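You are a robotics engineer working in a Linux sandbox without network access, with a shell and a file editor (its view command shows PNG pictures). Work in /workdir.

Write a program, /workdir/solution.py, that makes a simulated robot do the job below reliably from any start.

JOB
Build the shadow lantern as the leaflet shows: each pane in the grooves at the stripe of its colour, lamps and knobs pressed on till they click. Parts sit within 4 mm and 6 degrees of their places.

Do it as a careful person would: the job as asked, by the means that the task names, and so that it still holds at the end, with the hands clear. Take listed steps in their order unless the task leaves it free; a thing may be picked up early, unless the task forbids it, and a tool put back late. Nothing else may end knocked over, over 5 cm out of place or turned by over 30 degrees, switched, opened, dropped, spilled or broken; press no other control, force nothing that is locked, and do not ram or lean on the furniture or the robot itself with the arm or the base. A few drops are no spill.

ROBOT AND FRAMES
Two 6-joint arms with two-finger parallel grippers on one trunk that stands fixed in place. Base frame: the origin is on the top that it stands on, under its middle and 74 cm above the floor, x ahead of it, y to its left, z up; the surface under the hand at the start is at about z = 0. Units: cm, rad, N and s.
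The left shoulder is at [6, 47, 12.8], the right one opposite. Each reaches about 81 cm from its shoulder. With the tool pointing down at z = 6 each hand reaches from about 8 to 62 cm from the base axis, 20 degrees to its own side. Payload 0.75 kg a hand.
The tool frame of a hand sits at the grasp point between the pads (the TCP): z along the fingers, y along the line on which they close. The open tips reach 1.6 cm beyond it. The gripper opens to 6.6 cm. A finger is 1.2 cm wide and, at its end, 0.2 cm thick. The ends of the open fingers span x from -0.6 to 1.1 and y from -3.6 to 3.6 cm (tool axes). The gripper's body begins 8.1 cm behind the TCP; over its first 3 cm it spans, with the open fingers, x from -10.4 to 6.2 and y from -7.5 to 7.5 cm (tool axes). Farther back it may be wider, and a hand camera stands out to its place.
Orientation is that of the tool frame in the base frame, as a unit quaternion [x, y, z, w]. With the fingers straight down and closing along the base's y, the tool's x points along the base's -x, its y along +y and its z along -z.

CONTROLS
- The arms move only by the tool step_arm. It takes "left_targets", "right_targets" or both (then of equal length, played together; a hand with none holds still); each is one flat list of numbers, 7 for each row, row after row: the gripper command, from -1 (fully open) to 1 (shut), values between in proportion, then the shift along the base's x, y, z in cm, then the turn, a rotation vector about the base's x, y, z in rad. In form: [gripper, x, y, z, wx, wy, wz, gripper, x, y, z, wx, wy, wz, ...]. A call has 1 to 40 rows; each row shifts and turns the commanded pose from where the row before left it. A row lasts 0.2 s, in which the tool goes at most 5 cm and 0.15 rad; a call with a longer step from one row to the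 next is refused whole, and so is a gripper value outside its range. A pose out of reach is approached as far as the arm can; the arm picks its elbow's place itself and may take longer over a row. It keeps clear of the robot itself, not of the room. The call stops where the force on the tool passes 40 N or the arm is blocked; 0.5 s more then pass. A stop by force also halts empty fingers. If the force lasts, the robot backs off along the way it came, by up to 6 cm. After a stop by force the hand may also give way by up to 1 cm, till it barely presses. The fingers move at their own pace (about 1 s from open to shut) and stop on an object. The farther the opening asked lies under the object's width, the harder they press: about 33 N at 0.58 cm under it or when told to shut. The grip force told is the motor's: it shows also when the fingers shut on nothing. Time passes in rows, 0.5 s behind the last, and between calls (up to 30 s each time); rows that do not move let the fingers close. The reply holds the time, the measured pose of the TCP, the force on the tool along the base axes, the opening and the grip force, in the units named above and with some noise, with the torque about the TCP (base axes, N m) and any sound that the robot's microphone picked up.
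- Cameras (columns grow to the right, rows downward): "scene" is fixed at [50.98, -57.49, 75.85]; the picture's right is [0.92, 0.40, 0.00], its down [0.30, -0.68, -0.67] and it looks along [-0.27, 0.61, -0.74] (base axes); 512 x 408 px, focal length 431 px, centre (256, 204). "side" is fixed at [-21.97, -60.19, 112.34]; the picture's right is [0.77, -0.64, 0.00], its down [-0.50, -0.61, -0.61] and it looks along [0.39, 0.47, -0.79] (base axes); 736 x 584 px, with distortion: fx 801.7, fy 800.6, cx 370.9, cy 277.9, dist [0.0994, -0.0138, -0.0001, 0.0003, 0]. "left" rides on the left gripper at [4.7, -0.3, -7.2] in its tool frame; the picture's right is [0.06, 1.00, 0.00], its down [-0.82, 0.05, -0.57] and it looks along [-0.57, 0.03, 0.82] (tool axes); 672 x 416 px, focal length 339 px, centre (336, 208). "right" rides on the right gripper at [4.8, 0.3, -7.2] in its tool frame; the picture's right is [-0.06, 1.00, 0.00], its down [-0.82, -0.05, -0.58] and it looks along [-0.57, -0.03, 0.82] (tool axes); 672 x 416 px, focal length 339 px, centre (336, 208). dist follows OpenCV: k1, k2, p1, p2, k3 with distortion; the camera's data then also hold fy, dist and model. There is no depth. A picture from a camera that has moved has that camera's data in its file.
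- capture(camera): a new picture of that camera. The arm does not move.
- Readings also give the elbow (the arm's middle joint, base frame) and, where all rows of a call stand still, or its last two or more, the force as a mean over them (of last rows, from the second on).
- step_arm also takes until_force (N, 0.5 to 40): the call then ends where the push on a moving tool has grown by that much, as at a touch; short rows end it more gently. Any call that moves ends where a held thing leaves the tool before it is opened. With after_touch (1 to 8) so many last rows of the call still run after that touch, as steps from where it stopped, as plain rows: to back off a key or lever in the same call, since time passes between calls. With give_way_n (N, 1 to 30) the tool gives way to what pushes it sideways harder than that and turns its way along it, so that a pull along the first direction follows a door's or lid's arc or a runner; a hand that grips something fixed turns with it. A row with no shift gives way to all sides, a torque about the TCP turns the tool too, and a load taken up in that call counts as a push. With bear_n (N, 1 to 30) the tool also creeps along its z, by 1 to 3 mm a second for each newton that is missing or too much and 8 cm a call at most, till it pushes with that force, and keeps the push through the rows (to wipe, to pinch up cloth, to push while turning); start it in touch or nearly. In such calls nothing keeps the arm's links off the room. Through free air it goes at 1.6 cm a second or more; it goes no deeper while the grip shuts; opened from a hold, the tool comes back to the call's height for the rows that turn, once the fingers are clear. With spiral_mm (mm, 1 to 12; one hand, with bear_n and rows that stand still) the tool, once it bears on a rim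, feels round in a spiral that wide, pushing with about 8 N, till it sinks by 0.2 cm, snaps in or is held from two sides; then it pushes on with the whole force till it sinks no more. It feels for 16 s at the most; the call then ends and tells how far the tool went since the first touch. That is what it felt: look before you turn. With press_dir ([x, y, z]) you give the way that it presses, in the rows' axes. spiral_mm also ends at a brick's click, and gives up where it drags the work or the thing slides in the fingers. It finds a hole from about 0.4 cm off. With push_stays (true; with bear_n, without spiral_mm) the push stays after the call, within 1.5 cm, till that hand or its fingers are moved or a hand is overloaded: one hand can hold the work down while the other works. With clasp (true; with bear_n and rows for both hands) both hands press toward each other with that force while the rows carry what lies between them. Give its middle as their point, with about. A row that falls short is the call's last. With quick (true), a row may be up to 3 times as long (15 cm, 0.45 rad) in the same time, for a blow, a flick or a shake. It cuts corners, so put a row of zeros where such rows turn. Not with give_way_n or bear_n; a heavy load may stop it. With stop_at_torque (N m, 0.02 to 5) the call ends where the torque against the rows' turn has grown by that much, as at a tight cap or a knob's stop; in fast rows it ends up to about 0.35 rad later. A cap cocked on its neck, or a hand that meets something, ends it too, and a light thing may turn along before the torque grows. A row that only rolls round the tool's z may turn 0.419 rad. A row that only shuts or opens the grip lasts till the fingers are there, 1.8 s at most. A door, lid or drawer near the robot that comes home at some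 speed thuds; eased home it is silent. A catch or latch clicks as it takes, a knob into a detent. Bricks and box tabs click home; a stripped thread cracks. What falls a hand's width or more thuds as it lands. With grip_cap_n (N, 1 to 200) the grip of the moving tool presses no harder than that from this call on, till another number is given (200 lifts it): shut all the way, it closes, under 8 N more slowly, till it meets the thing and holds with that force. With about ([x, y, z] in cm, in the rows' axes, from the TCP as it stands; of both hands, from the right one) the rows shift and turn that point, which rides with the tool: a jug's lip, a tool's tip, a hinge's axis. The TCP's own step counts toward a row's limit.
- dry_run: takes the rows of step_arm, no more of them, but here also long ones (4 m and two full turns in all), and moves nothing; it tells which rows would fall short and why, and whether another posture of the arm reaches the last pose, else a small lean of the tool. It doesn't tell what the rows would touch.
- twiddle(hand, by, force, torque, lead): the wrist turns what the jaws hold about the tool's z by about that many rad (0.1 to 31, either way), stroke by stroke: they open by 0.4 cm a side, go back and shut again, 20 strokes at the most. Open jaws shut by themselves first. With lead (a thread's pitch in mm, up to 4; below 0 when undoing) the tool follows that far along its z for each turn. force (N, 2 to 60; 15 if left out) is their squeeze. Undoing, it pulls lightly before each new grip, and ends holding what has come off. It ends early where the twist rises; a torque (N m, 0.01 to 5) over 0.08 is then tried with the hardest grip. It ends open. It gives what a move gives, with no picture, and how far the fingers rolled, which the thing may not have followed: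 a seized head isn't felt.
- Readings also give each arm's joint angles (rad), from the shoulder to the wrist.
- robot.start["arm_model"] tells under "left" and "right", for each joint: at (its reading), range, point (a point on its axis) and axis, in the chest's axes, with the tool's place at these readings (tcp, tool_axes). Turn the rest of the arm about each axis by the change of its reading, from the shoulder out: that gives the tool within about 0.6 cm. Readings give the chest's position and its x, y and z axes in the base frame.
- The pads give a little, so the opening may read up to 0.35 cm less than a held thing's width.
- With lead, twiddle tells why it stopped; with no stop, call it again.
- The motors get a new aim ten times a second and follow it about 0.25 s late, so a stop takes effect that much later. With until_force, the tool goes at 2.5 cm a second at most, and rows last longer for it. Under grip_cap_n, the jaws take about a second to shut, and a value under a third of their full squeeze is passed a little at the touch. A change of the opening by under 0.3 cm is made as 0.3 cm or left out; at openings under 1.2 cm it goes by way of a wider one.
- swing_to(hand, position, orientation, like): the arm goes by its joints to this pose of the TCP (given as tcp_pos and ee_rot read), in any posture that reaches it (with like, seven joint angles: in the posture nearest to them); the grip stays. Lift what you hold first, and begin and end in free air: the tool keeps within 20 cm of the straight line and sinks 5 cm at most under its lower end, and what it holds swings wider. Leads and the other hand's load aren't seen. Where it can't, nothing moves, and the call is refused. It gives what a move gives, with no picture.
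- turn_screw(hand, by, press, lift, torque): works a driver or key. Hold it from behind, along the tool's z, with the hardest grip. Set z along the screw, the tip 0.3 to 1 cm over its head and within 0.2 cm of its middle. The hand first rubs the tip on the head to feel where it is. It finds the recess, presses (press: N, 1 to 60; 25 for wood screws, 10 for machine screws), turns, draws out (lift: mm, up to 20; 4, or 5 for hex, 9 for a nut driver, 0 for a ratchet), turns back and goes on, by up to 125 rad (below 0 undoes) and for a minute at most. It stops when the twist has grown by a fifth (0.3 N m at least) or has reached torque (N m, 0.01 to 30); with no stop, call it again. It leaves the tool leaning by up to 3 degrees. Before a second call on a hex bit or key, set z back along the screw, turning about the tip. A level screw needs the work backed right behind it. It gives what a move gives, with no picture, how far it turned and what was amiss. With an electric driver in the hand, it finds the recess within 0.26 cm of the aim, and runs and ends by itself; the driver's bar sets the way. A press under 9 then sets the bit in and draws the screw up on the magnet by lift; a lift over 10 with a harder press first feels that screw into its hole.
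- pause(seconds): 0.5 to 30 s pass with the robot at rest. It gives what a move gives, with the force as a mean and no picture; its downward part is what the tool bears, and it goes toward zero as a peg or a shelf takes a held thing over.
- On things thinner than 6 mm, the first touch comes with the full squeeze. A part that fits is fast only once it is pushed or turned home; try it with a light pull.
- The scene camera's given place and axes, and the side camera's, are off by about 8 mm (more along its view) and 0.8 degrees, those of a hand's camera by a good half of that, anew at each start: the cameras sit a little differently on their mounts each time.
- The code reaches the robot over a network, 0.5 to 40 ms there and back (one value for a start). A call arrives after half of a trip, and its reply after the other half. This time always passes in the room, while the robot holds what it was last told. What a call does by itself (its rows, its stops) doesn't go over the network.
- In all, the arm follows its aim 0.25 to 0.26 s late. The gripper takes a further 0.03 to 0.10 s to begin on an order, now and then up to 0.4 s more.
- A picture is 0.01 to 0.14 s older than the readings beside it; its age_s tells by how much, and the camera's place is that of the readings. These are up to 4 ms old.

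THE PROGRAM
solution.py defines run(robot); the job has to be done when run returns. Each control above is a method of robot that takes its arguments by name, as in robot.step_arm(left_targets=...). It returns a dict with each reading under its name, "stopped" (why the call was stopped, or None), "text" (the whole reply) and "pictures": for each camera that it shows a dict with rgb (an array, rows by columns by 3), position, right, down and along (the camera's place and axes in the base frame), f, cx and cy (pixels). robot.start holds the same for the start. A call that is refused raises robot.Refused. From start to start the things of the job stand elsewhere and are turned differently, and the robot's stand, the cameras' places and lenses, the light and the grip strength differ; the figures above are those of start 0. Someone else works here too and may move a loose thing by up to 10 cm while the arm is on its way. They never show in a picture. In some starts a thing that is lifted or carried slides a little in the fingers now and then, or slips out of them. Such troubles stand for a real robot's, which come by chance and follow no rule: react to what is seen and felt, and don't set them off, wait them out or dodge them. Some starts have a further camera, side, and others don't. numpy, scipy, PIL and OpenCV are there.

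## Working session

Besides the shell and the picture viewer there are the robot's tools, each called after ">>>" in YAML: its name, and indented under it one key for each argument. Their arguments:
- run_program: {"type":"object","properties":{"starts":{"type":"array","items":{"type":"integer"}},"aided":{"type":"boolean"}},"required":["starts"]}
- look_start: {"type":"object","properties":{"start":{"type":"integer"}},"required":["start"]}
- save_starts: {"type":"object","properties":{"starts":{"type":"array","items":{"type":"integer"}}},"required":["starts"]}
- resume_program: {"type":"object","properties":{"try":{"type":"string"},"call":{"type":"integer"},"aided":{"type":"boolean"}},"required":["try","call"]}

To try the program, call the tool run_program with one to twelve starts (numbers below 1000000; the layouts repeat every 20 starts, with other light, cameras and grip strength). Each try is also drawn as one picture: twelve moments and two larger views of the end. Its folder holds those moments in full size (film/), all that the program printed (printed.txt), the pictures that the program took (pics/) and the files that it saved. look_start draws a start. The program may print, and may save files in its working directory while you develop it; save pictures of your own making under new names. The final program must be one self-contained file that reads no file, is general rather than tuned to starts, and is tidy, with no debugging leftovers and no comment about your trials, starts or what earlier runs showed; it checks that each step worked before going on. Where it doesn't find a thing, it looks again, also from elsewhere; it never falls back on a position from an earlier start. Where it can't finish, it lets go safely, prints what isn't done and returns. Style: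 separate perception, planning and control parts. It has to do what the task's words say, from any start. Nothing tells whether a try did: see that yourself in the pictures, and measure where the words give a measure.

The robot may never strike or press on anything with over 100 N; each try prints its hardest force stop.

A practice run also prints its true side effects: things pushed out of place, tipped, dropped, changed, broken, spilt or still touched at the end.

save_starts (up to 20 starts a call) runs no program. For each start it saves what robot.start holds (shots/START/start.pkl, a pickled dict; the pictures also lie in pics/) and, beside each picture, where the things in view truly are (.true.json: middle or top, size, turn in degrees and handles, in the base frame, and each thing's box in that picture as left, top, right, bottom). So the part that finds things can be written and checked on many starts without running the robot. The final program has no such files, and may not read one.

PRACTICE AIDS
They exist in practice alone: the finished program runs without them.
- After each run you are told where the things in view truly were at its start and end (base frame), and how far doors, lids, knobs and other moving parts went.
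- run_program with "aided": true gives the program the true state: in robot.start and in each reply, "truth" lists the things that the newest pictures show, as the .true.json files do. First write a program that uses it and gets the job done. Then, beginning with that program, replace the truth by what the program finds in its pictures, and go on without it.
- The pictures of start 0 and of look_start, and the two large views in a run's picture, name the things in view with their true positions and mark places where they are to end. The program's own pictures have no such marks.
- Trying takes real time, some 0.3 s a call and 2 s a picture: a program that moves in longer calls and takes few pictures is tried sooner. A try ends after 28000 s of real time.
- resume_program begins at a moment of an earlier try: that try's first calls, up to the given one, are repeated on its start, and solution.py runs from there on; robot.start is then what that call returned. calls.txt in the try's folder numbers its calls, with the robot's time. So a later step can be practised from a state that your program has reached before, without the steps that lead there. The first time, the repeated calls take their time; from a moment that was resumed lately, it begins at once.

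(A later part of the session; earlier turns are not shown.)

```bash
cd /workdir; cat src/e_kit.py src/f_arm.py
```

```text
# ======================================================================================
# The kit: how each kind of part rests, is held and is seated
# ======================================================================================

TRAY = 0.4  # the height of the trays' floors


@dataclass(eq=False)
class Kind:
    name: str
    shape: Shape
    hand: str
    period: float        # the turn that leaves it the same; 0 for a round part
    rest: float          # the height of its foot as the kit comes
    lift: float = 0      # how far it must rise to come free
    width: float = 0     # between the pads
    pinches: tuple = ()  # (x, y, z, azimuth) of the points where it may be held
    tip: float = 0       # the height of the point that finds the seat
    entry: float = 0     # how far over its seat it first meets the rim
    clear: float = 0     # how far over its seat it may come in from the side
    perch: float = 1.1   # how far over the rim it is measured, clear of all that stands beside its way in
    squeeze: float = 200
    soft: bool = False   # it gives in the grip
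    press: float = 0     # the most that its click may take, in N
    host: object = None  # the kind of part that it is set on, if not the base
    span: float = 0      # from its axis to the points that must find the seat

    @property
    def opening(self):
        return min(OPEN, self.width + 1.6)

    @property
    def release(self):
        return min(OPEN, self.width + 1.0)

    @property
    def steady(self):
        """Whether it is wide enough to be set down again safely."""
        return self.width > 2

    @property
    def wide(self):
        return self.steady or self.span > 3

    @property
    def home(self):
        """How far over its seat it may seem to stop, before any pressing, and yet be in."""
        return 0.45 if self.press else 0.3

    @property
    def lying(self):
        """Its pose on the table when it has fallen over, about its middle."""
        return rigid(rot_y(np.pi / 2), (-self.shape.corners[:, 2].max() / 2, 0, self.width / 2))

    @property
    def lever(self):
        return abs(self.pinches[0][2] - self.tip) + self.span

    @property
    def grip_doubt(self):
        """How far it may sit from its planned place between the pads; a long part pivots more easily."""
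        return np.array([0.15, 0.04, 0.15, 0.008, 0.008 + 0.003 * self.lever, 0.008])

    @property
    def gauge(self):
        """Turns a twist of the part into errors in cm that matter at its seat."""
        sway = adjoint(rigid(None, -self.tip * UP))
        return np.diag([1, 1, 0.3, 1.0, 1.0, self.span]) @ sway


BASE = Kind("base", base_shape(), "right", period=np.pi, rest=0)
LAMP = Kind("lamp", lamp_shape(), "right", period=0, rest=TRAY, lift=2.0, width=1.4,
            pinches=((0, 0, 1.6, 0),), entry=1.0, clear=2.6, press=45)
SPINDLE = Kind("spindle", spindle_shape(), "right", period=0, rest=0.7, lift=3.2, width=1.2,
               pinches=((0, 0, 9.4, 0),), entry=1.72, clear=6.2)
DRUM = Kind("drum", drum_shape(), "right", period=0, rest=TRAY, lift=2.0, width=5.8,
            pinches=((0, 0, 5.2, 0),), tip=6.4, entry=2.18, clear=9.6, squeeze=8, soft=True, host=SPINDLE)
WHEEL = Kind("vane wheel", wheel_shape(), "right", period=0, rest=1.2, lift=2.0, width=5.6,
             pinches=((0, 0, 0.75, 0),), entry=1.4, clear=3.0, squeeze=8, host=SPINDLE)
POST = Kind("post", post_shape(), "left", period=np.pi / 2, rest=0.7, lift=3.2, width=1.76,
            pinches=((0, 0, 11.2, 0), (0, 0, 11.9, 0)), entry=1.71, clear=3.4, span=0.9)
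RED_PANE = Kind("red pane", pane_shape(RED, BRIGHT), "right", period=np.pi, rest=0.7, lift=3.4, width=0.3,
                pinches=tuple((0, y, 9.6, np.pi / 2) for y in (0, 1.5, -1.5)),
                entry=10.97, clear=14.3, perch=2.9, span=4.3, host=POST)
YELLOW_PANE = replace(RED_PANE, name="yellow pane", shape=pane_shape(YELLOW, DARK))
FRAME = Kind("top frame", frame_shape(), "left", period=np.pi / 2, rest=1.15, lift=2.5, width=2.16,
             pinches=tuple((x, 0, 0.5, np.pi / 2) for x in (-4.98, 4.98)), entry=2.03, clear=3.5, span=6.9, host=POST)
KNOB = Kind("knob", knob_shape(), "left", period=0, rest=TRAY, lift=3.5, width=1.7,
            pinches=((0, 0, 1.35, 0),), entry=1.28, clear=2.7, press=45, host=POST)

# The leaflet's steps in their order: each lists kinds of parts with their seats on the base.
LEAFLET = [
    [(LAMP, upright(x, 0, 2.87)) for x in (1.76, -1.76)],
    [(SPINDLE, upright(z=0.68))],
    [(DRUM, upright(z=5.08))],
    [(WHEEL, upright(z=12.08))],
    [(POST, upright(x, y, 0.69)) for x, y in CORNERS],
    [((YELLOW_PANE, RED_PANE)[k % 2], upright(yaw=k * np.pi / 2) @ upright(CORNER, 0, DECK)) for k in range(4)],
    [(FRAME, upright(z=13.47))],
    [(KNOB, upright(x, y, 14.22)) for x, y in CORNERS],
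]


@dataclass(eq=False)
class Stand:
    """A wooden block that holds parts upright in a row of slots."""
    name: str
    shape: Shape
    hand: str
    period: float
    kinds: tuple
    slots: list
    filler: Shape  # what any of its parts looks like
    pinches, rest = (), TRAY

    def filled(self):
        whole = Shape.joined([(self.shape, np.eye(4))] + [(self.filler, slot) for slot in self.slots])
        return Kind(self.name, whole, self.hand, self.period, self.rest)


ROW = [upright(x, 0, 0.3) for x in (-7.5, -2.5, 2.5, 7.5)]
PANE_RACK = Stand("pane rack", block_shape(9, 5.4, 2.2), "right", np.pi,
                  (RED_PANE, YELLOW_PANE), ROW, pane_shape(WARM, ANY))
POST_RACK = Stand("post rack", block_shape(9.77, 1.61, 2.0), "left", np.pi, (POST,), ROW, POST.shape)
SPINDLE_BLOCK = Stand("spindle block", block_shape(1.39, 1.39, 2.05), "right", np.pi / 2,
                      (SPINDLE,), [upright(z=0.3)], SPINDLE.shape)


# ======================================================================================
# Kinematics: the arm as its motors read it, and as it truly stands
# ======================================================================================

SHOULDERS = {"left": np.array([6, 47, 12.8]), "right": np.array([6, -47, 12.8])}
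UPPER_ARM, LOWER_ARM, HAND = np.array([5.955, 0, 30]), 30.0, 19.97
STRAIGHT = np.arctan2(UPPER_ARM[0], UPPER_ARM[2])  # the elbow's reading when the arm is stretched out
# The swing stops short, so that the right arm can always fold back past the cabinet.
JOINT_LOW = np.array([-2.9, -1.7, 0.5, -2.0, 0.25, -2.9])
JOINT_HIGH = np.array([1.78, 1.17, 2.8, 2.0, 2.1, 2.9])
LEEWAY = 0.14  # how far a move may go past the range that plans keep to
DOWN = np.diag([-1.0, 1.0, -1.0])
OPEN = 6.6
PAD_GIVE = 0.12  # how much narrower than a softly held thing the opening reads

# How far each link may truly lie from its nominal place, shoulder to tool: cm, then rad.
LINK_ERRORS = np.array([[0.4, 0.3, 0.12, 0.004, 0.01, 0.02], [0.1, 0.05, 0.05, 0.002, 0.02, 0.002],
                        [0.15, 0.05, 0.1, 0.002, 0.025, 0.002], [0.1, 0.05, 0.1, 0.002, 0.003, 0.05],
                        [0.03, 0.03, 0.03, 0.002, 0.035, 0.002], [0.03, 0.03, 0.03, 0.002, 0.002, 0.04],
                        [0.1, 0.05, 0.1, 0.004, 0.005, 0.002]])
WANDER = 0.15  # the share of these errors that is new after a travel of one radian
MOUNT_ERROR = np.array([0.4, 0.4, 0.6, 0.008, 0.008, 0.008])
MOUNT_DEPTHS = np.outer(np.linspace(-2.4, 2.4, 7), np.eye(6)[2])
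READING_ERROR = np.array([0.02, 0.02, 0.02, 0.0006, 0.0006, 0.0006])
POSE_NOISE, JOINT_NOISE = np.repeat([0.01, 0.001], 3), 0.00055
MIRROR = {"left": np.array([-1, 1, 1, -1, 1, -1]), "right": np.ones(6)}


def links(hand, q):
    return [rigid(None, SHOULDERS[hand]), rigid(rot_z(q[0])), rigid(rot_y(q[1]), rot_y(q[1]) @ UPPER_ARM),
            rigid(rot_y(q[2]), rot_y(q[2]) @ UP * LOWER_ARM), rigid(rot_z(q[3])), rigid(rot_y(q[4])),
            rigid(rot_z(q[5]), HAND * UP)]


def forward(hand, q):
    return np.linalg.multi_dot(links(hand, q))


def backward(hand, T):
    """The joint angles for a pose, with the elbow up; None where it is out of reach."""
    wrist = T[:3, 3] - HAND * T[:3, 2] - SHOULDERS[hand]
    upper = np.linalg.norm(UPPER_ARM)
    cosine = (wrist @ wrist - upper ** 2 - LOWER_ARM ** 2) / (2 * upper * LOWER_ARM)
    if abs(cosine) > 1:
        return None
    bend, swing = np.arccos(cosine), np.arctan2(wrist[1], wrist[0])
    pitch = (np.arctan2(np.hypot(*wrist[:2]), wrist[2]) - STRAIGHT
             - np.arctan2(LOWER_ARM * np.sin(bend), upper + LOWER_ARM * cosine))
    M = (rot_z(swing) @ rot_y(pitch + bend + STRAIGHT)).T @ T[:3, :3]
    return np.array([swing, pitch, bend + STRAIGHT, np.arctan2(M[1, 2], M[0, 2]), np.arccos(np.clip(M[2, 2], -1, 1)),
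                     np.arctan2(M[2, 1], -M[2, 0])])


def outreach(q):
    """How far the wrist is from the axis of the swing; on that axis, a pose no longer tells the arm how to swing."""
    return (rot_y(q[1]) @ (UPPER_ARM + rot_y(q[2]) @ UP * LOWER_ARM))[0]


def within_range(q, leeway=0.0):
    return (q > JOINT_LOW - leeway).all() and (q < JOINT_HIGH + leeway).all() and outreach(q) > 3 - 10 * leeway


def jacobian(hand, q, point):
    """The motion of a point on the tool (3 rows) and the tool's turn (3 rows) with each joint."""
    frames = list(itertools.accumulate(links(hand, q), np.matmul))
    axes = np.array([frame[:3, k] for frame, k in zip(frames, (2, 1, 1, 2, 1, 2))])
    return np.r_[np.cross(axes, point - np.array([frame[:3, 3] for frame in frames[:6]])).T, axes.T]


def read_pose(reply, hand):
    return rigid(Rotation.from_quat(reply[hand + "_ee_rot"]).as_matrix(), reply[hand + "_tcp_pos"])


def read_joints(reply, hand):
    """The joint angles that best suit both their own rounded readings and the tool's pose."""
    q = np.delete(reply[hand + "_joint angles"], 2) * MIRROR[hand]
    read, nominal = read_pose(reply, hand), forward(hand, q)
    miss = np.r_[read[:3, 3] - nominal[:3, 3], rotvec(read[:3, :3] @ nominal[:3, :3].T)] / POSE_NOISE
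    slope = jacobian(hand, q, nominal[:3, 3]) / POSE_NOISE[:, None]
    return q + np.linalg.solve(slope.T @ slope + np.eye(6) / JOINT_NOISE ** 2, slope.T @ miss)


def camera_pose(picture):
    axes = np.array([picture["right"], picture["down"], picture["along"]]).T
    return rigid(Rotation.from_matrix(axes).as_matrix(), picture["position"])


def tool_turn(azimuth, tilt):
    """The fingers lean from straight down toward the azimuth, with the camera behind them."""
    return rot_z(azimuth) @ rot_y(-tilt) @ DOWN


class Arm:
    """What is known of one arm: its readings, the errors of its links and its camera's mount."""

    def __init__(self, hand, belief, start):
        self.hand, self.belief = hand, belief
        self.errors = [belief.add(np.eye(4), deviations) for deviations in LINK_ERRORS]
        picture = start["pictures"][hand]
        self.lens = {key: picture[key] for key in ("f", "cx", "cy")}
        self.nominal_mount = inverse(read_pose(start, hand)) @ camera_pose(picture)
        self.mount = belief.add(self.nominal_mount, MOUNT_ERROR)
        self.jitters, self.noted, self.trail = [], None, []
        self.read(start)

    def read(self, reply):
        self.angles, self.q = reply[self.hand + "_joint angles"], read_joints(reply, self.hand)
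        self.gap = reply[self.hand + "_finger_gap"]
        self.force = np.array(reply[self.hand + "_ft_force"])

    def chain(self, q=None):
        nominal = links(self.hand, self.q if q is None else q)
        return tuple(pose for link, error in zip(nominal, self.errors) for pose in (Pose(link), error))

    def doubts(self, travel):
        """How far each link's error may change over a travel of so many radians."""
        return dict(zip(self.errors, WANDER * np.sqrt(travel) * LINK_ERRORS))

    def wander(self, travel):
        for error, deviations in self.doubts(travel).items():
            self.belief.loosen(error, deviations)

    def stance(self):
        """The chain for the present readings, with their small error as an uncertain pose."""
        travel = np.abs(self.q - self.noted[0]).max() if self.noted else 0
        if not self.noted or travel > 0.0025:
            self.wander(travel)
            self.jitters.append(self.belief.add(np.eye(4), READING_ERROR))
            if len(self.jitters) > 6:
                self.belief.drop(self.jitters.pop(0))
            self.noted = self.q, self.chain() + (self.jitters[-1],)
        return self.noted[1]

    def pose(self, q=None):
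        return composed(self.chain(q))

    def joints_for(self, T, leeway=0.0):
        """The readings at which the tool truly has this pose; None where it cannot."""
        nominal = shifted(T, 2 * unit(SHOULDERS[self.hand] - T[:3, 3]))
        for _ in range(3):
            q = backward(self.hand, nominal)
            if q is None:
                return None
            nominal = T @ inverse(self.pose(q)) @ nominal
        q = backward(self.hand, nominal)
        return q if q is not None and within_range(q, leeway) else None

    def items(self, chain, own_view):
        fingers = [Item(shape, chain + (Pose(upright(y=side * self.gap / 2)),), False, 0.12, self)
                   for side, shape in FINGERS.items()]
        return fingers if own_view else fingers + [Item(PALM, chain, False, 0.3), Item(FOREARM, chain[:8], False, 0.3)]
```

```bash
cd /workdir; cat src/g_scene.py
```

```text
# ======================================================================================
# Perception 4: the scene, and finding things in it
# ======================================================================================

AREAS = {"base": ((10, 42), (-14, 10)), "right": ((7, 52), (-48, -6)), "left": ((7, 52), (-2, 44))}
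STRIPES = np.array(list(itertools.product((-6.18, 6.18), np.linspace(-3, 3, 7), [DECK + 0.12])))
PANE_MARGINS = np.array(list(itertools.product((-0.26, 0.26), (-1.3, -0.7, 0, 0.7, 1.3), (8.4, 8.8, 9.2))))
SLIDE = np.array([0.3, 0.02, 0.4, 0.004, 0.06, 0.004])  # how far a part may slide between the pads
SHOVE = spread(0.5, 0.05, 0.3, 2.5)                     # how far a touch may move what stands free
SLIP = spread(0.4, 0.4, 2.5, 2.5)                       # how far a part may sit beside its slot or seat
TUMBLE = spread(0.8, 0.2, 2, 12)                        # how far a fallen part may lie from a guess
ROUGH = spread(0.5, 0.06, 0.3, 2)                       # how well a sweep places what stands as the kit comes
BASE_DOUBT = spread(1.0, 0.06, 0.3, 4)                  # the same before the arms' errors are known
SWINGS = np.outer(np.linspace(-0.8, 0.8, 9), np.eye(6)[4])
LEANS = np.array([np.r_[0, 0, 0, 0.18 * ring * heading(2 * np.pi * k / (5 * ring or 1))]
                  for ring in range(4) for k in range(5 * ring or 1)])
SEEN = 0.55   # the share of a thing's edges that must be found where it is expected
CLEAR = 0.63  # where it is searched for
SURE = 0.7    # and where many poses of it are tried


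def pooled(sightings):
    """Joins sightings, each a share of found edge points and their count, into one."""
    shares, counts = np.reshape(list(sightings), (-1, 2)).T
    return shares @ counts / max(counts.sum(), 1), counts.sum()


def convincing(sightings, least_share=SEEN, least_points=30):
    share, points = pooled(sightings)
    return points >= least_points and share >= least_share


def refuting(sightings):
    share, points = pooled(sightings)
    return points >= 60 and share < SEEN - 0.1


class Thing:
    """Something that stands on the table, sits on another thing or is held by an arm."""

    def __init__(self, kind):
        self.kind, self.parent, self.pose, self.offset = kind, None, None, None

    @property
    def held(self):
        return isinstance(self.parent, Arm)

    @property
    def mounted(self):
        return isinstance(self.parent, Thing) and self.parent.kind is BASE

    @property
    def loose(self):
        return self.parent is None and bool(self.kind.pinches)

    @property
    def small(self):
        """Whether it is a loose part that looks much the same from afar, standing or lying."""
        return self.loose and self.kind in (LAMP, KNOB)

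    @property
    def unrest(self):
        """How far it may be from a guessed place after a move or a fall."""
        return spread(0.5, 0.5, 5, 4) if self.kind.pinches else spread(0.5, 0.2, 1, 3)

    @property
    def seat(self):
        """The nearest place on the base that the leaflet gives for its kind."""
        seats = [seat[:3, 3] for step in LEAFLET for kind, seat in step if kind is self.kind]
        return min(seats, key=lambda seat: np.linalg.norm(seat - self.on_parent[:3, 3]))

    @property
    def sits_right(self):
        return np.linalg.norm(self.on_parent[:3, 3] - self.seat) < 0.35 and lean_of(self.on_parent) < 5 * DEG

    def chain(self, stances=None):
        if self.held:
            above = stances[self.parent] if stances else self.parent.chain()
        else:
            above = self.parent.chain(stances) if self.parent else ()
        return above + (self.pose, self.offset)

    @property
    def T(self):
        return composed(self.chain())

    @property
    def shape(self):
        if self.held and self.kind.soft:
            return self.kind.shape.squashed((self.parent.gap + PAD_GIVE) / self.kind.width)
        return self.kind.shape

    @property
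    def on_parent(self):
        return self.pose.T @ self.offset.T

    @property
    def middle(self):
        corners = self.kind.shape.corners
        return apply(self.T, (corners.min(0) + corners.max(0)) / 2)

    def hull(self):
        return self.kind.shape.hull.at(self.T)


class Scene:
    """All that is known of the arms and the things."""

    def __init__(self, robot):
        self.robot, self.belief = robot, Belief()
        self.arms = {hand: Arm(hand, self.belief, robot.start) for hand in SHOULDERS}
        self.things, self.base, self.surveyed, self.depth = [], None, False, 36

    def other(self, arm):
        return next(other for other in self.arms.values() if other is not arm)

    def on(self, parent):
        return [thing for thing in self.things if thing.parent is parent]

    def put(self, thing, T, deviations, parent=None, offset=np.eye(4)):
        """Enters a thing at an uncertain pose on its parent, followed by a fixed offset."""
        self.belief.drop(thing.pose)
        thing.parent, thing.pose, thing.offset = parent, self.belief.add(T, deviations), Pose(offset)
        if thing not in self.things:
            self.things.append(thing)
        return thing

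    def forget(self, thing):
        for child in self.on(thing):
            self.forget(child)
        self.belief.drop(thing.pose)
        self.things.remove(thing)

    def photograph(self, arm):
        picture = self.robot.capture(camera=arm.hand)["pictures"][arm.hand]
        arm.q = backward(arm.hand, camera_pose(picture) @ inverse(arm.nominal_mount))
        return self._shot(picture, arm, {each: each.stance() for each in self.arms.values()})

    def imagine(self, arm, q):
        """The shot, without a picture, that an arm would take in some posture."""
        other = self.other(arm)
        return self._shot(arm.lens, arm, {arm: arm.chain(q), other: other.stance()})

    def _shot(self, picture, arm, stances):
        shot = Shot(picture, stances[arm] + (arm.mount,))
        shot.arm, shot.stances = arm, stances
        shot.bodies = [item for each, chain in stances.items() for item in each.items(chain, each is arm)]
        return shot

    def stage(self, shots, subjects):
        """Fills the shots with all that is known; the subjects (things, or an arm for its fingers) are fitted."""
        for shot in shots:
            shot.items = shot.bodies + [Item(t.shape, t.chain(shot.stances), owner=t) for t in self.things]
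            for item in shot.items:
                item.fitted = item.owner in subjects

    def study(self, shots, subjects, method=Fit):
        """Corrects the belief by the subjects that are seen. Gives each one's share of found edges and their count."""
        subjects, found = list(subjects), {}
        while subjects:
            self.stage(shots, subjects)
            fit = method(self.belief, shots)
            found.update({subject: fit.share(subject) for subject in subjects})
            doubtful = [subject for subject in subjects if found[subject][1] and found[subject][0] < SEEN]
            if not doubtful:
                self.belief.accept(fit)
                break
            subjects.remove(min(doubtful, key=found.get))
        return found

    def regain(self, part, shots):
        """Looks for a part that may have swung far between the pads, or hangs askew over its seat; says if found."""
        memory = self.belief.remember()
        self.belief.loosen(part.pose, SLIDE if part.held else 1.5 * SLIP)
        self.stage(shots, [part])
        starts = SWINGS if part.held else [np.zeros(6), *LEANS + 0.7 * part.kind.entry * np.eye(6)[2]]
        fit = search_from(part.pose, starts, self.belief, shots)
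        print("      regain", np.round(fit.share(part), 2), twist_between(memory[0][part.pose], part.pose.T))  # DBG
        found = convincing([fit.share(part)], SURE)
        if found:
            self.belief.accept(fit)
        else:
            self.belief.recall(memory)
        return found

    def before_leaflet(self, area):
        """The part of an area that lies before the leaflet, whose pictures look much like the parts."""
        (near, far), across = area
        return (min(near, self.depth), min(far, self.depth + 1)), across

    def vacant(self, hull, allowed=0.3):
        return all(hull.distance(thing.hull(), 1) > -allowed for thing in self.things)

    def find(self, kind, shots, area, count=1, doubt=ROUGH, rest=None, least_points=25):
        """Looks for free things of a kind, as the kit comes or in another resting pose; enters the sure ones."""
        self.stage(shots, ())
        doubt = doubt * (1, 1, 1, 1, 1, bool(kind.period))
        rest, found = upright(z=kind.rest) if rest is None else rest, []
        pitch = 0.3 if np.ptp(kind.shape.corners, axis=0).max() < 4 else 0.45
        for x, y, yaw in sweep(shots, kind.shape, rest, kind.period, area, pitch):
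            if len(found) < count and self.vacant(kind.shape.hull.at(upright(x, y, 0, yaw) @ rest)):
                thing = self.put(Thing(kind), upright(x, y, 0, yaw), doubt, None, rest)
                sighting = self.study(shots, [thing], search)[thing]
                print("   ", kind.name, np.round([x, y], 1), np.round(sighting, 2))  # DBG
                if convincing([sighting], CLEAR, least_points):
                    found.append(thing)
                else:
                    self.forget(thing)
        return found

    @contextmanager
    def without(self, thing):
        """Takes a thing and all that is on it out of the scene for a while; nothing learnt meanwhile stays."""
        things, memory = self.things, self.belief.remember()
        self.things = [other for other in things if thing not in (other, other.parent)]
        yield
        for double in set(self.things) - set(things):
            self.forget(double)
        self.things = things
        self.belief.recall(memory)

    def guesses(self, thing, shots, reach):
        """Doubles of a thing that was moved or fell, at places near its last one; the likeliest first."""
        kind, load = thing.kind, [(part.shape, part.on_parent) for part in self.on(thing)]
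        shape = Shape.joined([(thing.shape, np.eye(4))] + load)
        ways = [(upright(z=(kind.rest + TRAY / 2) / 2), 2 * np.pi if load else kind.period)]
        if kind.pinches and kind.width < shape.corners[:, 2].max():
            ways.append((upright(z=TRAY / 2) @ kind.lying, 2 * np.pi))
        area, found = self.before_leaflet([(middle - reach, middle + reach) for middle in thing.middle[:2]]), {}
        for rest, period in ways:
            with self.without(thing):
                likeness = Kind(kind.name, shape, kind.hand, period, 0)
                found.update(self.study(shots, self.find(likeness, shots, area, 2, thing.unrest, rest, 12)))
        return sorted(found, key=found.get, reverse=True)

    def resolve(self, part, shots):
        """Enters a loose part near its place, standing or lying as suits the shots best; says whether any way does."""
        x, y, _ = part.middle

        def tried(thing, yaw, rest):
            self.put(thing, upright(x, y, TRAY, yaw * DEG), TUMBLE, None, rest)
            return self.study(shots, [thing], search)[thing]

        def imagined(way):
            with self.without(part):
                return tried(Thing(part.kind), *way)

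        best = max([(0, np.eye(4))] + [(yaw, part.kind.lying) for yaw in range(0, 360, 30)], key=imagined)
        print("    resolve", best[0], best[1][2, 2].round(), np.round(imagined(best), 2))  # DBG
        return convincing([imagined(best)], SURE, 40) and convincing([tried(part, *best)])

    def relocate(self, thing, double, shots):
        """Enters a thing at its double's place if the shots bear that out; says whether they do."""
        with self.without(thing):
            self.put(double, double.pose.T, thing.unrest, None, double.offset.T)
            sighting = self.study(shots, [double], search)[double]
        print("    relocate", thing.kind.name, np.round(sighting, 2), double.middle, round(np.degrees(lean_of(double.T))))  # DBG
        found = convincing([sighting], CLEAR, 40)
        if found:
            self.put(thing, double.pose.T, 0.6 * thing.unrest, None, double.offset.T)
        return found

    def find_stand(self, stand, shots, area):
        """Looks for a stand and enters it with the parts in its slots."""
        holder = next(iter(self.find(stand.filled(), shots, area)), None)
        if holder:
            holder.kind = stand
            self.depth = max(self.depth, *(thing.hull().high[:, 0].max() for thing in (holder, self.base)))
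            parts = [self.put(Thing(stand.kinds[0]), slot, spread(0.06, 0.04, 1, 1), holder) for slot in stand.slots]
            if len(stand.kinds) > 1:
                parts.sort(key=lambda part: self.yellowness(part, PANE_MARGINS, shots))
                print("      ", [round(self.yellowness(part, PANE_MARGINS, shots), 2) for part in parts])  # DBG
                for part in parts[len(parts) // 2:]:
                    part.kind = stand.kinds[1]
            found = self.study(shots, parts)  # ALT self.study(shots, parts)
            print("      ", [(p.kind.name, np.round(v, 2)) for p, v in found.items()])  # DBG
        return holder

    def find_base(self, shots):
        """Looks for the base and makes sure that its yellow stripes lie along its x."""
        self.base = base = next(iter(self.find(BASE, shots, AREAS["base"], doubt=BASE_DOUBT)), None)
        if base: print("    stripes", self.yellowness(base, STRIPES, shots), self.yellowness(base, STRIPES[:, [1, 0, 2]], shots))  # DBG
        if base and self.yellowness(base, STRIPES, shots) < self.yellowness(base, STRIPES[:, [1, 0, 2]], shots):
            self.put(base, base.T @ upright(yaw=np.pi / 2), BASE_DOUBT)
            self.study(shots, [base])
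        return base

    def yellowness(self, thing, points, shots):
        """How yellow rather than red a thing looks behind these points just off its surface."""
        self.stage(shots, ())
        values = []
        for shot in shots:
            shot.freeze()
            seen = apply(inverse(shot.T) @ thing.T, points)
            pixels = shot.pixels(seen)
            values += list((sample(shot.log, pixels[None])[0] @ (-1, 1, 0))[shot.inside(pixels) & ~shot.hidden(seen)])
        return np.median(values or [0])
```

```bash
cd /workdir; cat src/h_planning.py src/i_drive.py
```

```text
# ======================================================================================
# Planning: free space, routes, viewpoints and grasps
# ======================================================================================

PINCH = np.array([0.35, 0, 1.0])  # the middle of the pads in the tool's frame
ROOM = 1.6                        # the gap kept on the way
HUBS = ((25, 22, 28, 0.9), (30, 35, 27, 0.4), (24, 8, 33, 1.1), (22, 25, 38, 0.9))  # x, y, z, azimuth, left arm
TRUNK = Solid(list(itertools.product((-5.5, 5.5), (-5.5, 5.5), (0, 12))))
MAST = Solid([(x + lean, y, z) for x, y in itertools.product((-3.5, 3.5), repeat=2)
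              for lean, z in ((0, 12), (-19, 70))])
TURRETS = [Solid(list(itertools.product((x - 5, x + 5), (y - 5, y + 5), (0, 16)))) for x, y, _ in SHOULDERS.values()]
CABINET = Solid(list(itertools.product((12.5, 90), (-100, -56.5), (0, 90))))  # past the table's right end
UNSEEN = Solid(list(itertools.product((8, 50), (-48, 42), (0, 16))))


def table_solid(level):
    return Solid(list(itertools.product((-60, 120), (-120, 120), (-20, level))))


def leaflet_solid(foot):
    """The leaflet leans back from just behind the parts."""
    return Solid([(foot + x, y, z) for y in (-45, 45) for x, z in ((0, 0), (14.4, 32), (30, 32), (30, 0))])


def finger_hull(gap):
    return Hull.joined([shape.hull.at(upright(y=side * gap / 2)) for side, shape in FINGERS.items()])


class Space:
    """The room that one arm has among the things and the other arm, as they are now."""

    def __init__(self, scene, arm, without=(), alone=False):
        self.arm, other = arm, scene.other(arm)
        standing = [thing for thing in scene.things if not thing.held and thing not in without]
        level = np.clip(min([TRAY] + [thing.hull().low[:, 2].min() + 0.05 for thing in without]), 0, TRAY)
        furniture = [table_solid(level), leaflet_solid(scene.depth + 2), TRUNK, MAST, *TURRETS, CABINET]
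        furniture += [UNSEEN] * (not scene.surveyed)
        self.fixed = Hull.joined([Hull.of(furniture)] + [thing.hull() for thing in standing])
        self.hand = self._loaded(scene, arm)
        self.other = None if alone else self._body(other, self._loaded(scene, other), other.q)

    @staticmethod
    def _loaded(scene, arm):
        load = [part.kind.shape.hull.at(part.on_parent) for part in scene.on(arm)]
        return Hull.joined([finger_hull(arm.gap), PALM.hull] + load)

    @staticmethod
    def _body(arm, hand, q):
        chain = arm.chain(q)
        return Hull.joined([hand.at(composed(chain)), FOREARM.hull.at(composed(chain[:8])),
                            ELBOW.hull.at(composed(chain[:6]))])

    def clearance(self, q, hand=None, limit=ROOM):
        body = self._body(self.arm, hand or self.hand, q)
        gap = body.distance(self.fixed, limit)
        return gap if self.other is None else min(gap, body.distance(self.other, limit + 2) - 2)

    def _detours(self, q):
        T = self.arm.pose(q)
        inward = unit((SHOULDERS[self.arm.hand] - T[:3, 3]) * (1, 1, 0))
        steps = ((4, 0), (9, 0), (15, 3), (4, 8), (12, 12), (20, 16))
        return [self.arm.joints_for(shifted(T, rise * UP + back * inward)) for rise, back in steps]

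    def _waypoints(self, start, goal):
        """Batches of postures to pass through: first drawn back from both ends, then ever more scattered."""
        side, chance = np.sign(SHOULDERS[self.arm.hand][1]), np.random.default_rng(0)
        hubs = [rigid(tool_turn(-side * azimuth, 0.4), (x, side * y, z)) for x, y, z, azimuth in HUBS]
        yield self._detours(start) + self._detours(goal) + [self.arm.joints_for(T) for T in hubs] + self.arm.trail[-8:]
        yield [end + (side * swing, 0, -lift, 0, 0, 0) for end in (start, goal)
               for swing in (0, 0.25, 0.5, 0.75) for lift in (0.2, 0.45, 0.7)]
        for scale in (0.1, 0.2):
            yield [end + scale * chance.normal((0, -0.5, -0.5, 0, 0, 0)) for end in (start, goal) for _ in range(16)]

    def route(self, goal):
        """Postures that lead to the goal with room to spare, by the cheapest way that proves free, if any."""
        nodes = [self.arm.q, goal]
        ends = [(self.arm.pose(q)[:3, 3], self.clearance(q)) for q in nodes]

        def roomy(q):
            tool = self.arm.pose(q)[:3, 3]
            needed = min(ROOM, *(gap + 0.2 * np.linalg.norm(tool - end) for end, gap in ends)) - 0.1
            return outreach(q) > 1.5 and self.clearance(q) > needed

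        @lru_cache(None)
        def length(i, j):
            return stride(self.arm.hand, nodes[i], nodes[j])

        @lru_cache(None)
        def free(i, j):
            count = int(length(i, j) / 1.2) + 1
            coarse_first = sorted(range(1, count), key=lambda k: -(k & -k))
            return all(roomy(nodes[i] + (nodes[j] - nodes[i]) * k / count) for k in coarse_first)

        for batch in self._waypoints(*nodes):
            nodes += [q for q in batch if q is not None and within_range(q) and roomy(q)]
            queue, reached = [(0.0, 0.0, (0,))], set()
            while queue:
                _, cost, way = heapq.heappop(queue)
                if way[-1] in reached or len(way) > 1 and not free(*way[-2:]):
                    continue
                if way[-1] == 1:
                    return [nodes[k] for k in way[1:]]
                reached.add(way[-1])
                for k in set(range(len(nodes))) - reached:
                    further = cost + 4 + length(way[-1], k)
                    heapq.heappush(queue, (further + length(k, 1), further, way + (k,)))
        return None


def stride(hand, a, b):
    """How far the tool goes between two postures, with a turn counted at the hand's length."""
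    step = twist_between(forward(hand, a), forward(hand, b))
    return max(np.linalg.norm(step[:3]), 28 * np.linalg.norm(step[3:]), 25 * np.abs(b - a).max())


def bearing(arm, point):
    x, y, _ = point - SHOULDERS[arm.hand]
    return np.arctan2(y, x)


def viewpoint(arm, target, swing, tilt, distance):
    """The posture that shows the target over the fingertips; swing and tilt are in degrees."""
    R = tool_turn(bearing(arm, target) + swing * DEG, tilt * DEG)
    eye = target - distance * R @ rot_y(-22 * DEG) @ UP
    return arm.joints_for(rigid(R, eye - R @ arm.mount.T[:3, 3]))


@dataclass
class Plan:
    arm: Arm
    part: Thing
    turn: float       # about the part's axis: the side from which it is taken
    pinch: np.ndarray  # the pads' middle and the tool's axes, in the part's frame so turned
    seat: np.ndarray   # on the base, turned to suit the arm
    lift: float        # how far the part must rise to come free
    cost: float
    taken: tuple = ()  # the arm's posture at the grasp, and the part's pose in the tool's frame just before
    views: list = field(default_factory=list)  # the other arm's postures from which it has been measured
    clicked: bool = False

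    @property
    def grip(self):
        """The part's pose in the tool's frame, as planned."""
        return rigid(None, PINCH) @ inverse(self.pinch)

    @property
    def origin(self):
        """The part's pose before it was taken, by all that is now known of the arm."""
        posture, place = self.taken
        return self.arm.pose(posture) @ place

    @property
    def askew(self):
        """Whether the held part has slid or swung far between the pads."""
        return (np.abs(twist_between(rigid(None, PINCH), self.part.pose.T)) > (0.45, 0.6, 0.45, 0.1, 0.1, 0.1)).any()

    @property
    def fulfilled(self):
        """Whether the part is on the base and has clicked, or else sits where it should."""
        return self.part.mounted and (self.clicked if self.part.kind.press else self.part.sits_right)

    def grasp(self):
        return self.part.T @ upright(yaw=self.turn) @ inverse(self.grip)


def backed(T, distance):
    """A tool pose drawn back and up."""
    return shifted(T, distance * unit(UP - 1.5 * T[:3, 2]))


def effort(space, fingers, poses):
    """How awkward these tool poses are: near things, near the end of the reach, or with a twisted wrist."""
    cost = 0
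    for T in poses:
        q = space.arm.joints_for(T)
        if q is None:
            return np.inf
        tight, roomy = fingers.at(T).distance(space.fixed, 1.3), space.clearance(q, PALM.hull, 2.2)
        if tight < 0.1 or roomy < 0.7:
            return np.inf
        cost = max(cost, 1.5 * (1.3 - tight) ** 2 + (2.2 - roomy) ** 2 + 6 * max(0, 1 - q[2]) ** 2
                   + 6 * max(0, 0.6 - q[4]) ** 2 + 0.4 * q[3] ** 2 + 0.05 * q[5] ** 2)
    return cost


def plans_for(scene, arm, parts, seat, retreat):
    """The grasps of one arm that serve both where a part is and at the seat; a retreat makes them shallower."""
    kind = parts[0].kind
    turns = np.arange(0, 6.28, kind.period or 20 * DEG)
    spaces = {part: Space(scene, arm, [part], alone=True) for part in parts}
    wide, narrow = finger_hull(kind.opening), finger_hull(kind.release)
    for (rank, (x, y, z, azimuth)), tilt in itertools.product(enumerate(kind.pinches), range(0, 61, 5)):
        pinch = rigid(tool_turn(azimuth, tilt * DEG), (x, y, z)) @ upright(z=-retreat)
        holds = [upright(yaw=turn) @ pinch @ rigid(None, -PINCH) for turn in turns]
        placing = [effort(spaces[parts[0]], narrow, [shifted(T, kind.clear * UP), T, backed(T, 2), backed(T, 5)])
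                   for T in scene.base.T @ seat @ holds]
        for part in parts if np.isfinite(min(placing)) else ():
            lift = kind.clear if part.mounted else kind.lift
            taking = [effort(spaces[part], wide, [T, backed(T, 3), backed(T, 6), shifted(T, lift * UP)])
                      for T in part.T @ holds]
            cost = min(placing) + min(taking) + (tilt / 45) ** 2 + 0.05 * rank + 0.7 * (arm.hand != kind.hand)
            if np.isfinite(cost):
                turned_seat = seat @ upright(yaw=turns[np.argmin(placing)])
                yield Plan(arm, part, turns[np.argmin(taking)], pinch, turned_seat, lift, cost)


def plan_move(scene, parts, seat):
    for retreat in (0, 0.25, 0.45):
        plans = [plan for arm in scene.arms.values() for plan in plans_for(scene, arm, parts, seat, retreat)]
        if plans:
            return min(plans, key=lambda plan: plan.cost)
    raise Setback(f"no grasp of the {parts[0].kind.name} suits its seat")


def widest_release(scene, plan):
    """How far the fingers may open from the held part without closing in on anything else."""
    kind, T = plan.part.kind, plan.arm.pose()
    fixed = Space(scene, plan.arm, [plan.part], alone=True).fixed

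    def room(gap):
        return min(finger_hull(gap).at(backed(T, way)).distance(fixed, 0.9) for way in (0, 2))

    gaps, needed = np.arange(min(OPEN, kind.width + 3), kind.release, -0.3), 0.8 * room(kind.release)
    return next((gap for gap in gaps if room(gap) > needed > 0), kind.release)


def hosts_of(scene, kind, seat):
    """The seated parts that guide a part to its seat."""
    return [thing for thing in scene.on(scene.base)
            if thing.kind is kind.host and np.linalg.norm((thing.on_parent - seat)[:2, 3]) < kind.span + 1.5]


def mouth(scene, plan, rise=0.0):
    """The part's pose so far over the place where it begins to go in; on the way in it follows its hosts' lean."""
    kind = plan.part.kind
    T, hosts = shifted(plan.seat, (kind.entry + min(rise, 0)) * UP), hosts_of(scene, kind, plan.seat)
    if hosts:
        level = T[2, 3] + kind.tip
        guides = np.array([apply(host.on_parent, (level - host.on_parent[2, 3]) * UP) for host in hosts]) @ (1, 1j, 0)
        nominal = np.array([host.seat for host in hosts]) @ (1, 1j, 0)
        twist = np.angle(np.vdot(nominal - nominal.mean(), guides) + 1e-6)
        T = rigid(rot_z(twist) @ T[:3, :3], (guides.mean().real, guides.mean().imag, T[2, 3]))
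    return shifted(scene.base.T @ T, max(rise, 0) * UP)


def misgiving(scene, plan, information=None):
    """How unsure it is where a held part is against its seat, in cm, now or after some new information."""
    chain = plan.part.chain({plan.arm: plan.arm.stance()})
    cov = scene.belief.cov if information is None else scene.belief.informed(information)
    motions = [plan.part.kind.gauge[:5] @ scene.belief.sensitivity(host.chain(), chain)
               for host in hosts_of(scene, plan.part.kind, plan.seat) or [scene.base]]
    return np.sqrt(np.mean([np.trace(motion @ cov @ motion.T) for motion in motions]))


def ranked_views(scene, plan, subjects):
    """Postures of the other arm, each with the misgiving that its camera would leave; the best first."""
    observer, kind, belief = scene.other(plan.arm), plan.part.kind, scene.belief
    space, target = Space(scene, observer), apply(plan.part.T, kind.tip * UP)
    views = []
    for swing, tilt, distance in itertools.product(range(-90, 91, 18), (10, 30, 48), (17, 24)):
        postures = (viewpoint(observer, target, swing, tilt, distance + kind.span / 2 + more) for more in (0, 3))
        q = next((q for q in postures if q is not None and space.clearance(q) >= ROOM), None)
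        if q is None:
            continue
        shot = scene.imagine(observer, q)
        scene.stage([shot], subjects)
        information = np.zeros_like(belief.cov)
        for contour in contours_of([shot], gap=7):
            link = belief.sensitivity(shot.chain, contour.item.chain)
            information += link.T @ contour.evidence(np.full(len(contour), 0.8))[0] @ link
        views.append((misgiving(scene, plan, information), q))
    return sorted(views, key=lambda view: view[0])


# ======================================================================================
# Control 1: moving soft, sticky joints
# ======================================================================================

class Setback(Exception):
    """A step did not go as planned; it may be tried again."""


def eased(count):
    return (1 - np.cos(np.pi * np.arange(1, count + 1) / count)) / 2


class Drive:
    """Commands one arm. A joint rests at its command less a sag and less a drag against its last motion."""

    SAG = np.array([0, -11, -7, 0, -1, 0]) * 1e-3
    DRAG = np.array([2.5, 10, 7, 3.5, 3, 3.5]) * 1e-3
    SCATTER = np.array([1.5, 2, 2.5, 2.5, 3, 3]) * 1e-3
    DRIFT = np.array([0.006, 0.018, 0.012, 0.008, 0.01, 0.01])   # of the sag, with the arm's travel
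    STIFFNESS = np.array([100, 265, 290, 55, 110, 20]) * 100.0   # N cm / rad
    CROOK = np.array([0, -0.24, 0.4, 0, 0, 0])  # a straight elbow bends the right way only if the hand folds with it

    def __init__(self, robot, arm, arms):
        self.robot, self.arm, self.arms, self.hand = robot, arm, arms, arm.hand
        self.sag, self.drag = self.SAG.copy(), self.DRAG.copy()
        self.doubt = np.tile(np.diag([0.006, 0.003]) ** 2, (6, 1, 1))
        self.aim, self.adrift = forward(self.hand, arm.q + self.sag), True
        self.grip, self.sounds, self.lesson = -1.0, [], None

    def send(self, commands):
        """Plays joint commands, one for each row."""
        for first in range(0, len(commands), 40):
            rows, aims = [], [self.aim] + [forward(self.hand, c) for c in commands[first:first + 40]]
            for a, b in zip(aims, aims[1:]):
                rows += [self.grip, *(b[:3, 3] - a[:3, 3]), *rotvec(b[:3, :3] @ a[:3, :3].T)]
            self._step(rows)
            self.aim = aims[-1]

    def _step(self, rows, **options):
        self._call(self.robot.step_arm, **{self.hand + "_targets": [float(x) for x in rows]}, **options)

    def _call(self, control, **arguments):
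        try:
            reply = control(**arguments)
        except self.robot.Refused as refusal:
            raise Setback(f"a move of the {self.hand} arm was refused ({refusal})") from refusal
        for arm in self.arms:
            arm.read(reply)
        self.sounds += [line for line in reply["text"].splitlines() if line.startswith("heard")]
        if extra(reply): print("      text", extra(reply))  # DBG
        if reply["stopped"] or "out of reach" in reply["text"]:
            self.aim, self.adrift = forward(self.hand, self.arm.q), True
            raise Setback(f"the {self.hand} arm was stopped ({reply['stopped'] or 'out of reach'})")

    def _anchor(self):
        """Rows only add to the robot's own aim, so where that is not known, it is set outright to where the arm is."""
        self.adrift, aim = False, forward(self.hand, self.arm.q + self.sag)
        self._call(self.robot.swing_to, hand=self.hand, position=aim[:3, 3].tolist(),
                   orientation=Rotation.from_matrix(aim[:3, :3]).as_quat().tolist(), like=list(self.arm.angles))
        self.aim = aim

    def _play(self, legs, free, slack=True):
        """Plays legs of postures. A free move touches nothing; with slack it ends with the joints unloaded."""
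        start = last = self.arm.q
        commands, ways = [], np.zeros(6)
        for leg in legs:
            steps = np.diff([last, *leg], axis=0)
            for posture, step in zip(leg, steps):
                ways = np.where(np.abs(steps).sum(0) > 0.0015, np.sign(step), ways)
                commands.append(posture + self.sag + self.drag * ways)
            last = leg[-1]
        self.send(commands + commands[-1:] + [last + self.sag] * slack)
        self.lesson = last - self.arm.q, ways, np.abs(last - start).max()
        if free and not self.adrift:
            self.learn()

    def learn(self):
        """A Kalman update of each joint's sag and drag by how far the last move fell short."""
        shortfall, ways, travel = self.lesson
        self.doubt[:, 0, 0] += (0.0009 + self.DRIFT * travel) ** 2
        self.doubt[:, 1, 1] += (0.0002 + 0.001 * travel) ** 2
        slope = np.c_[np.ones(6), ways]
        link = np.einsum("jab,jb->ja", self.doubt, slope)
        gain = link / ((link * slope).sum(1) + self.SCATTER ** 2 + (self.drag * (ways == 0)) ** 2)[:, None]
        self.sag += gain[:, 0] * shortfall
        self.drag = np.clip(self.drag + gain[:, 1] * shortfall, 0.001, 0.018)
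        self.doubt -= gain[:, :, None] * link[:, None]

    def follow(self, path, pace=3.5):
        """Goes from posture to posture through free air, at most pace cm a row."""
        if self.adrift:
            self._anchor()
        if self.arm.q[2] < STRAIGHT + 0.08:
            path = [self.arm.q + self.CROOK, *path]
        self._play([a + eased(int(1.5 * stride(self.hand, a, b) / pace) + 2)[:, None] * (b - a)
                    for a, b in zip([self.arm.q, *path], path)], True)

    def line(self, *poses, pace=1.0, free=True, slack=True):
        """Takes the tool straight from pose to pose."""
        legs = []
        for a, b in zip([self.arm.pose(), *poses], poses):
            twist = twist_between(a, b)
            count = int(1.5 * max(np.linalg.norm(twist[:3]), 20 * np.linalg.norm(twist[3:])) / pace) + 2
            legs.append([self.arm.joints_for(nudged(a, twist * share), LEEWAY) for share in eased(count)])
            if any(q is None for q in legs[-1]):
                raise Setback(f"a straight move is beyond the {self.hand} arm's reach")
        self._play(legs, free, slack)

    def push(self, posture, point, force):
        """Bears down at a point on the tool, with each joint commanded just so far that it keeps the posture."""
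        torques = -force * jacobian(self.hand, posture, point)[2]
        self._ramp(posture + self.sag + torques / self.STIFFNESS)

    def relax(self):
        self._ramp(self.arm.q + self.sag)

    def _ramp(self, command):
        start = backward(self.hand, self.aim)
        self.send([*(start + eased(4)[:, None] * (command - start)), command])

    def fingers(self, gap, squeeze=200):
        self.grip = float(np.clip(1 - 2 * gap / OPEN, -1, 1))
        self._step([self.grip, 0, 0, 0, 0, 0, 0], grip_cap_n=squeeze)
```

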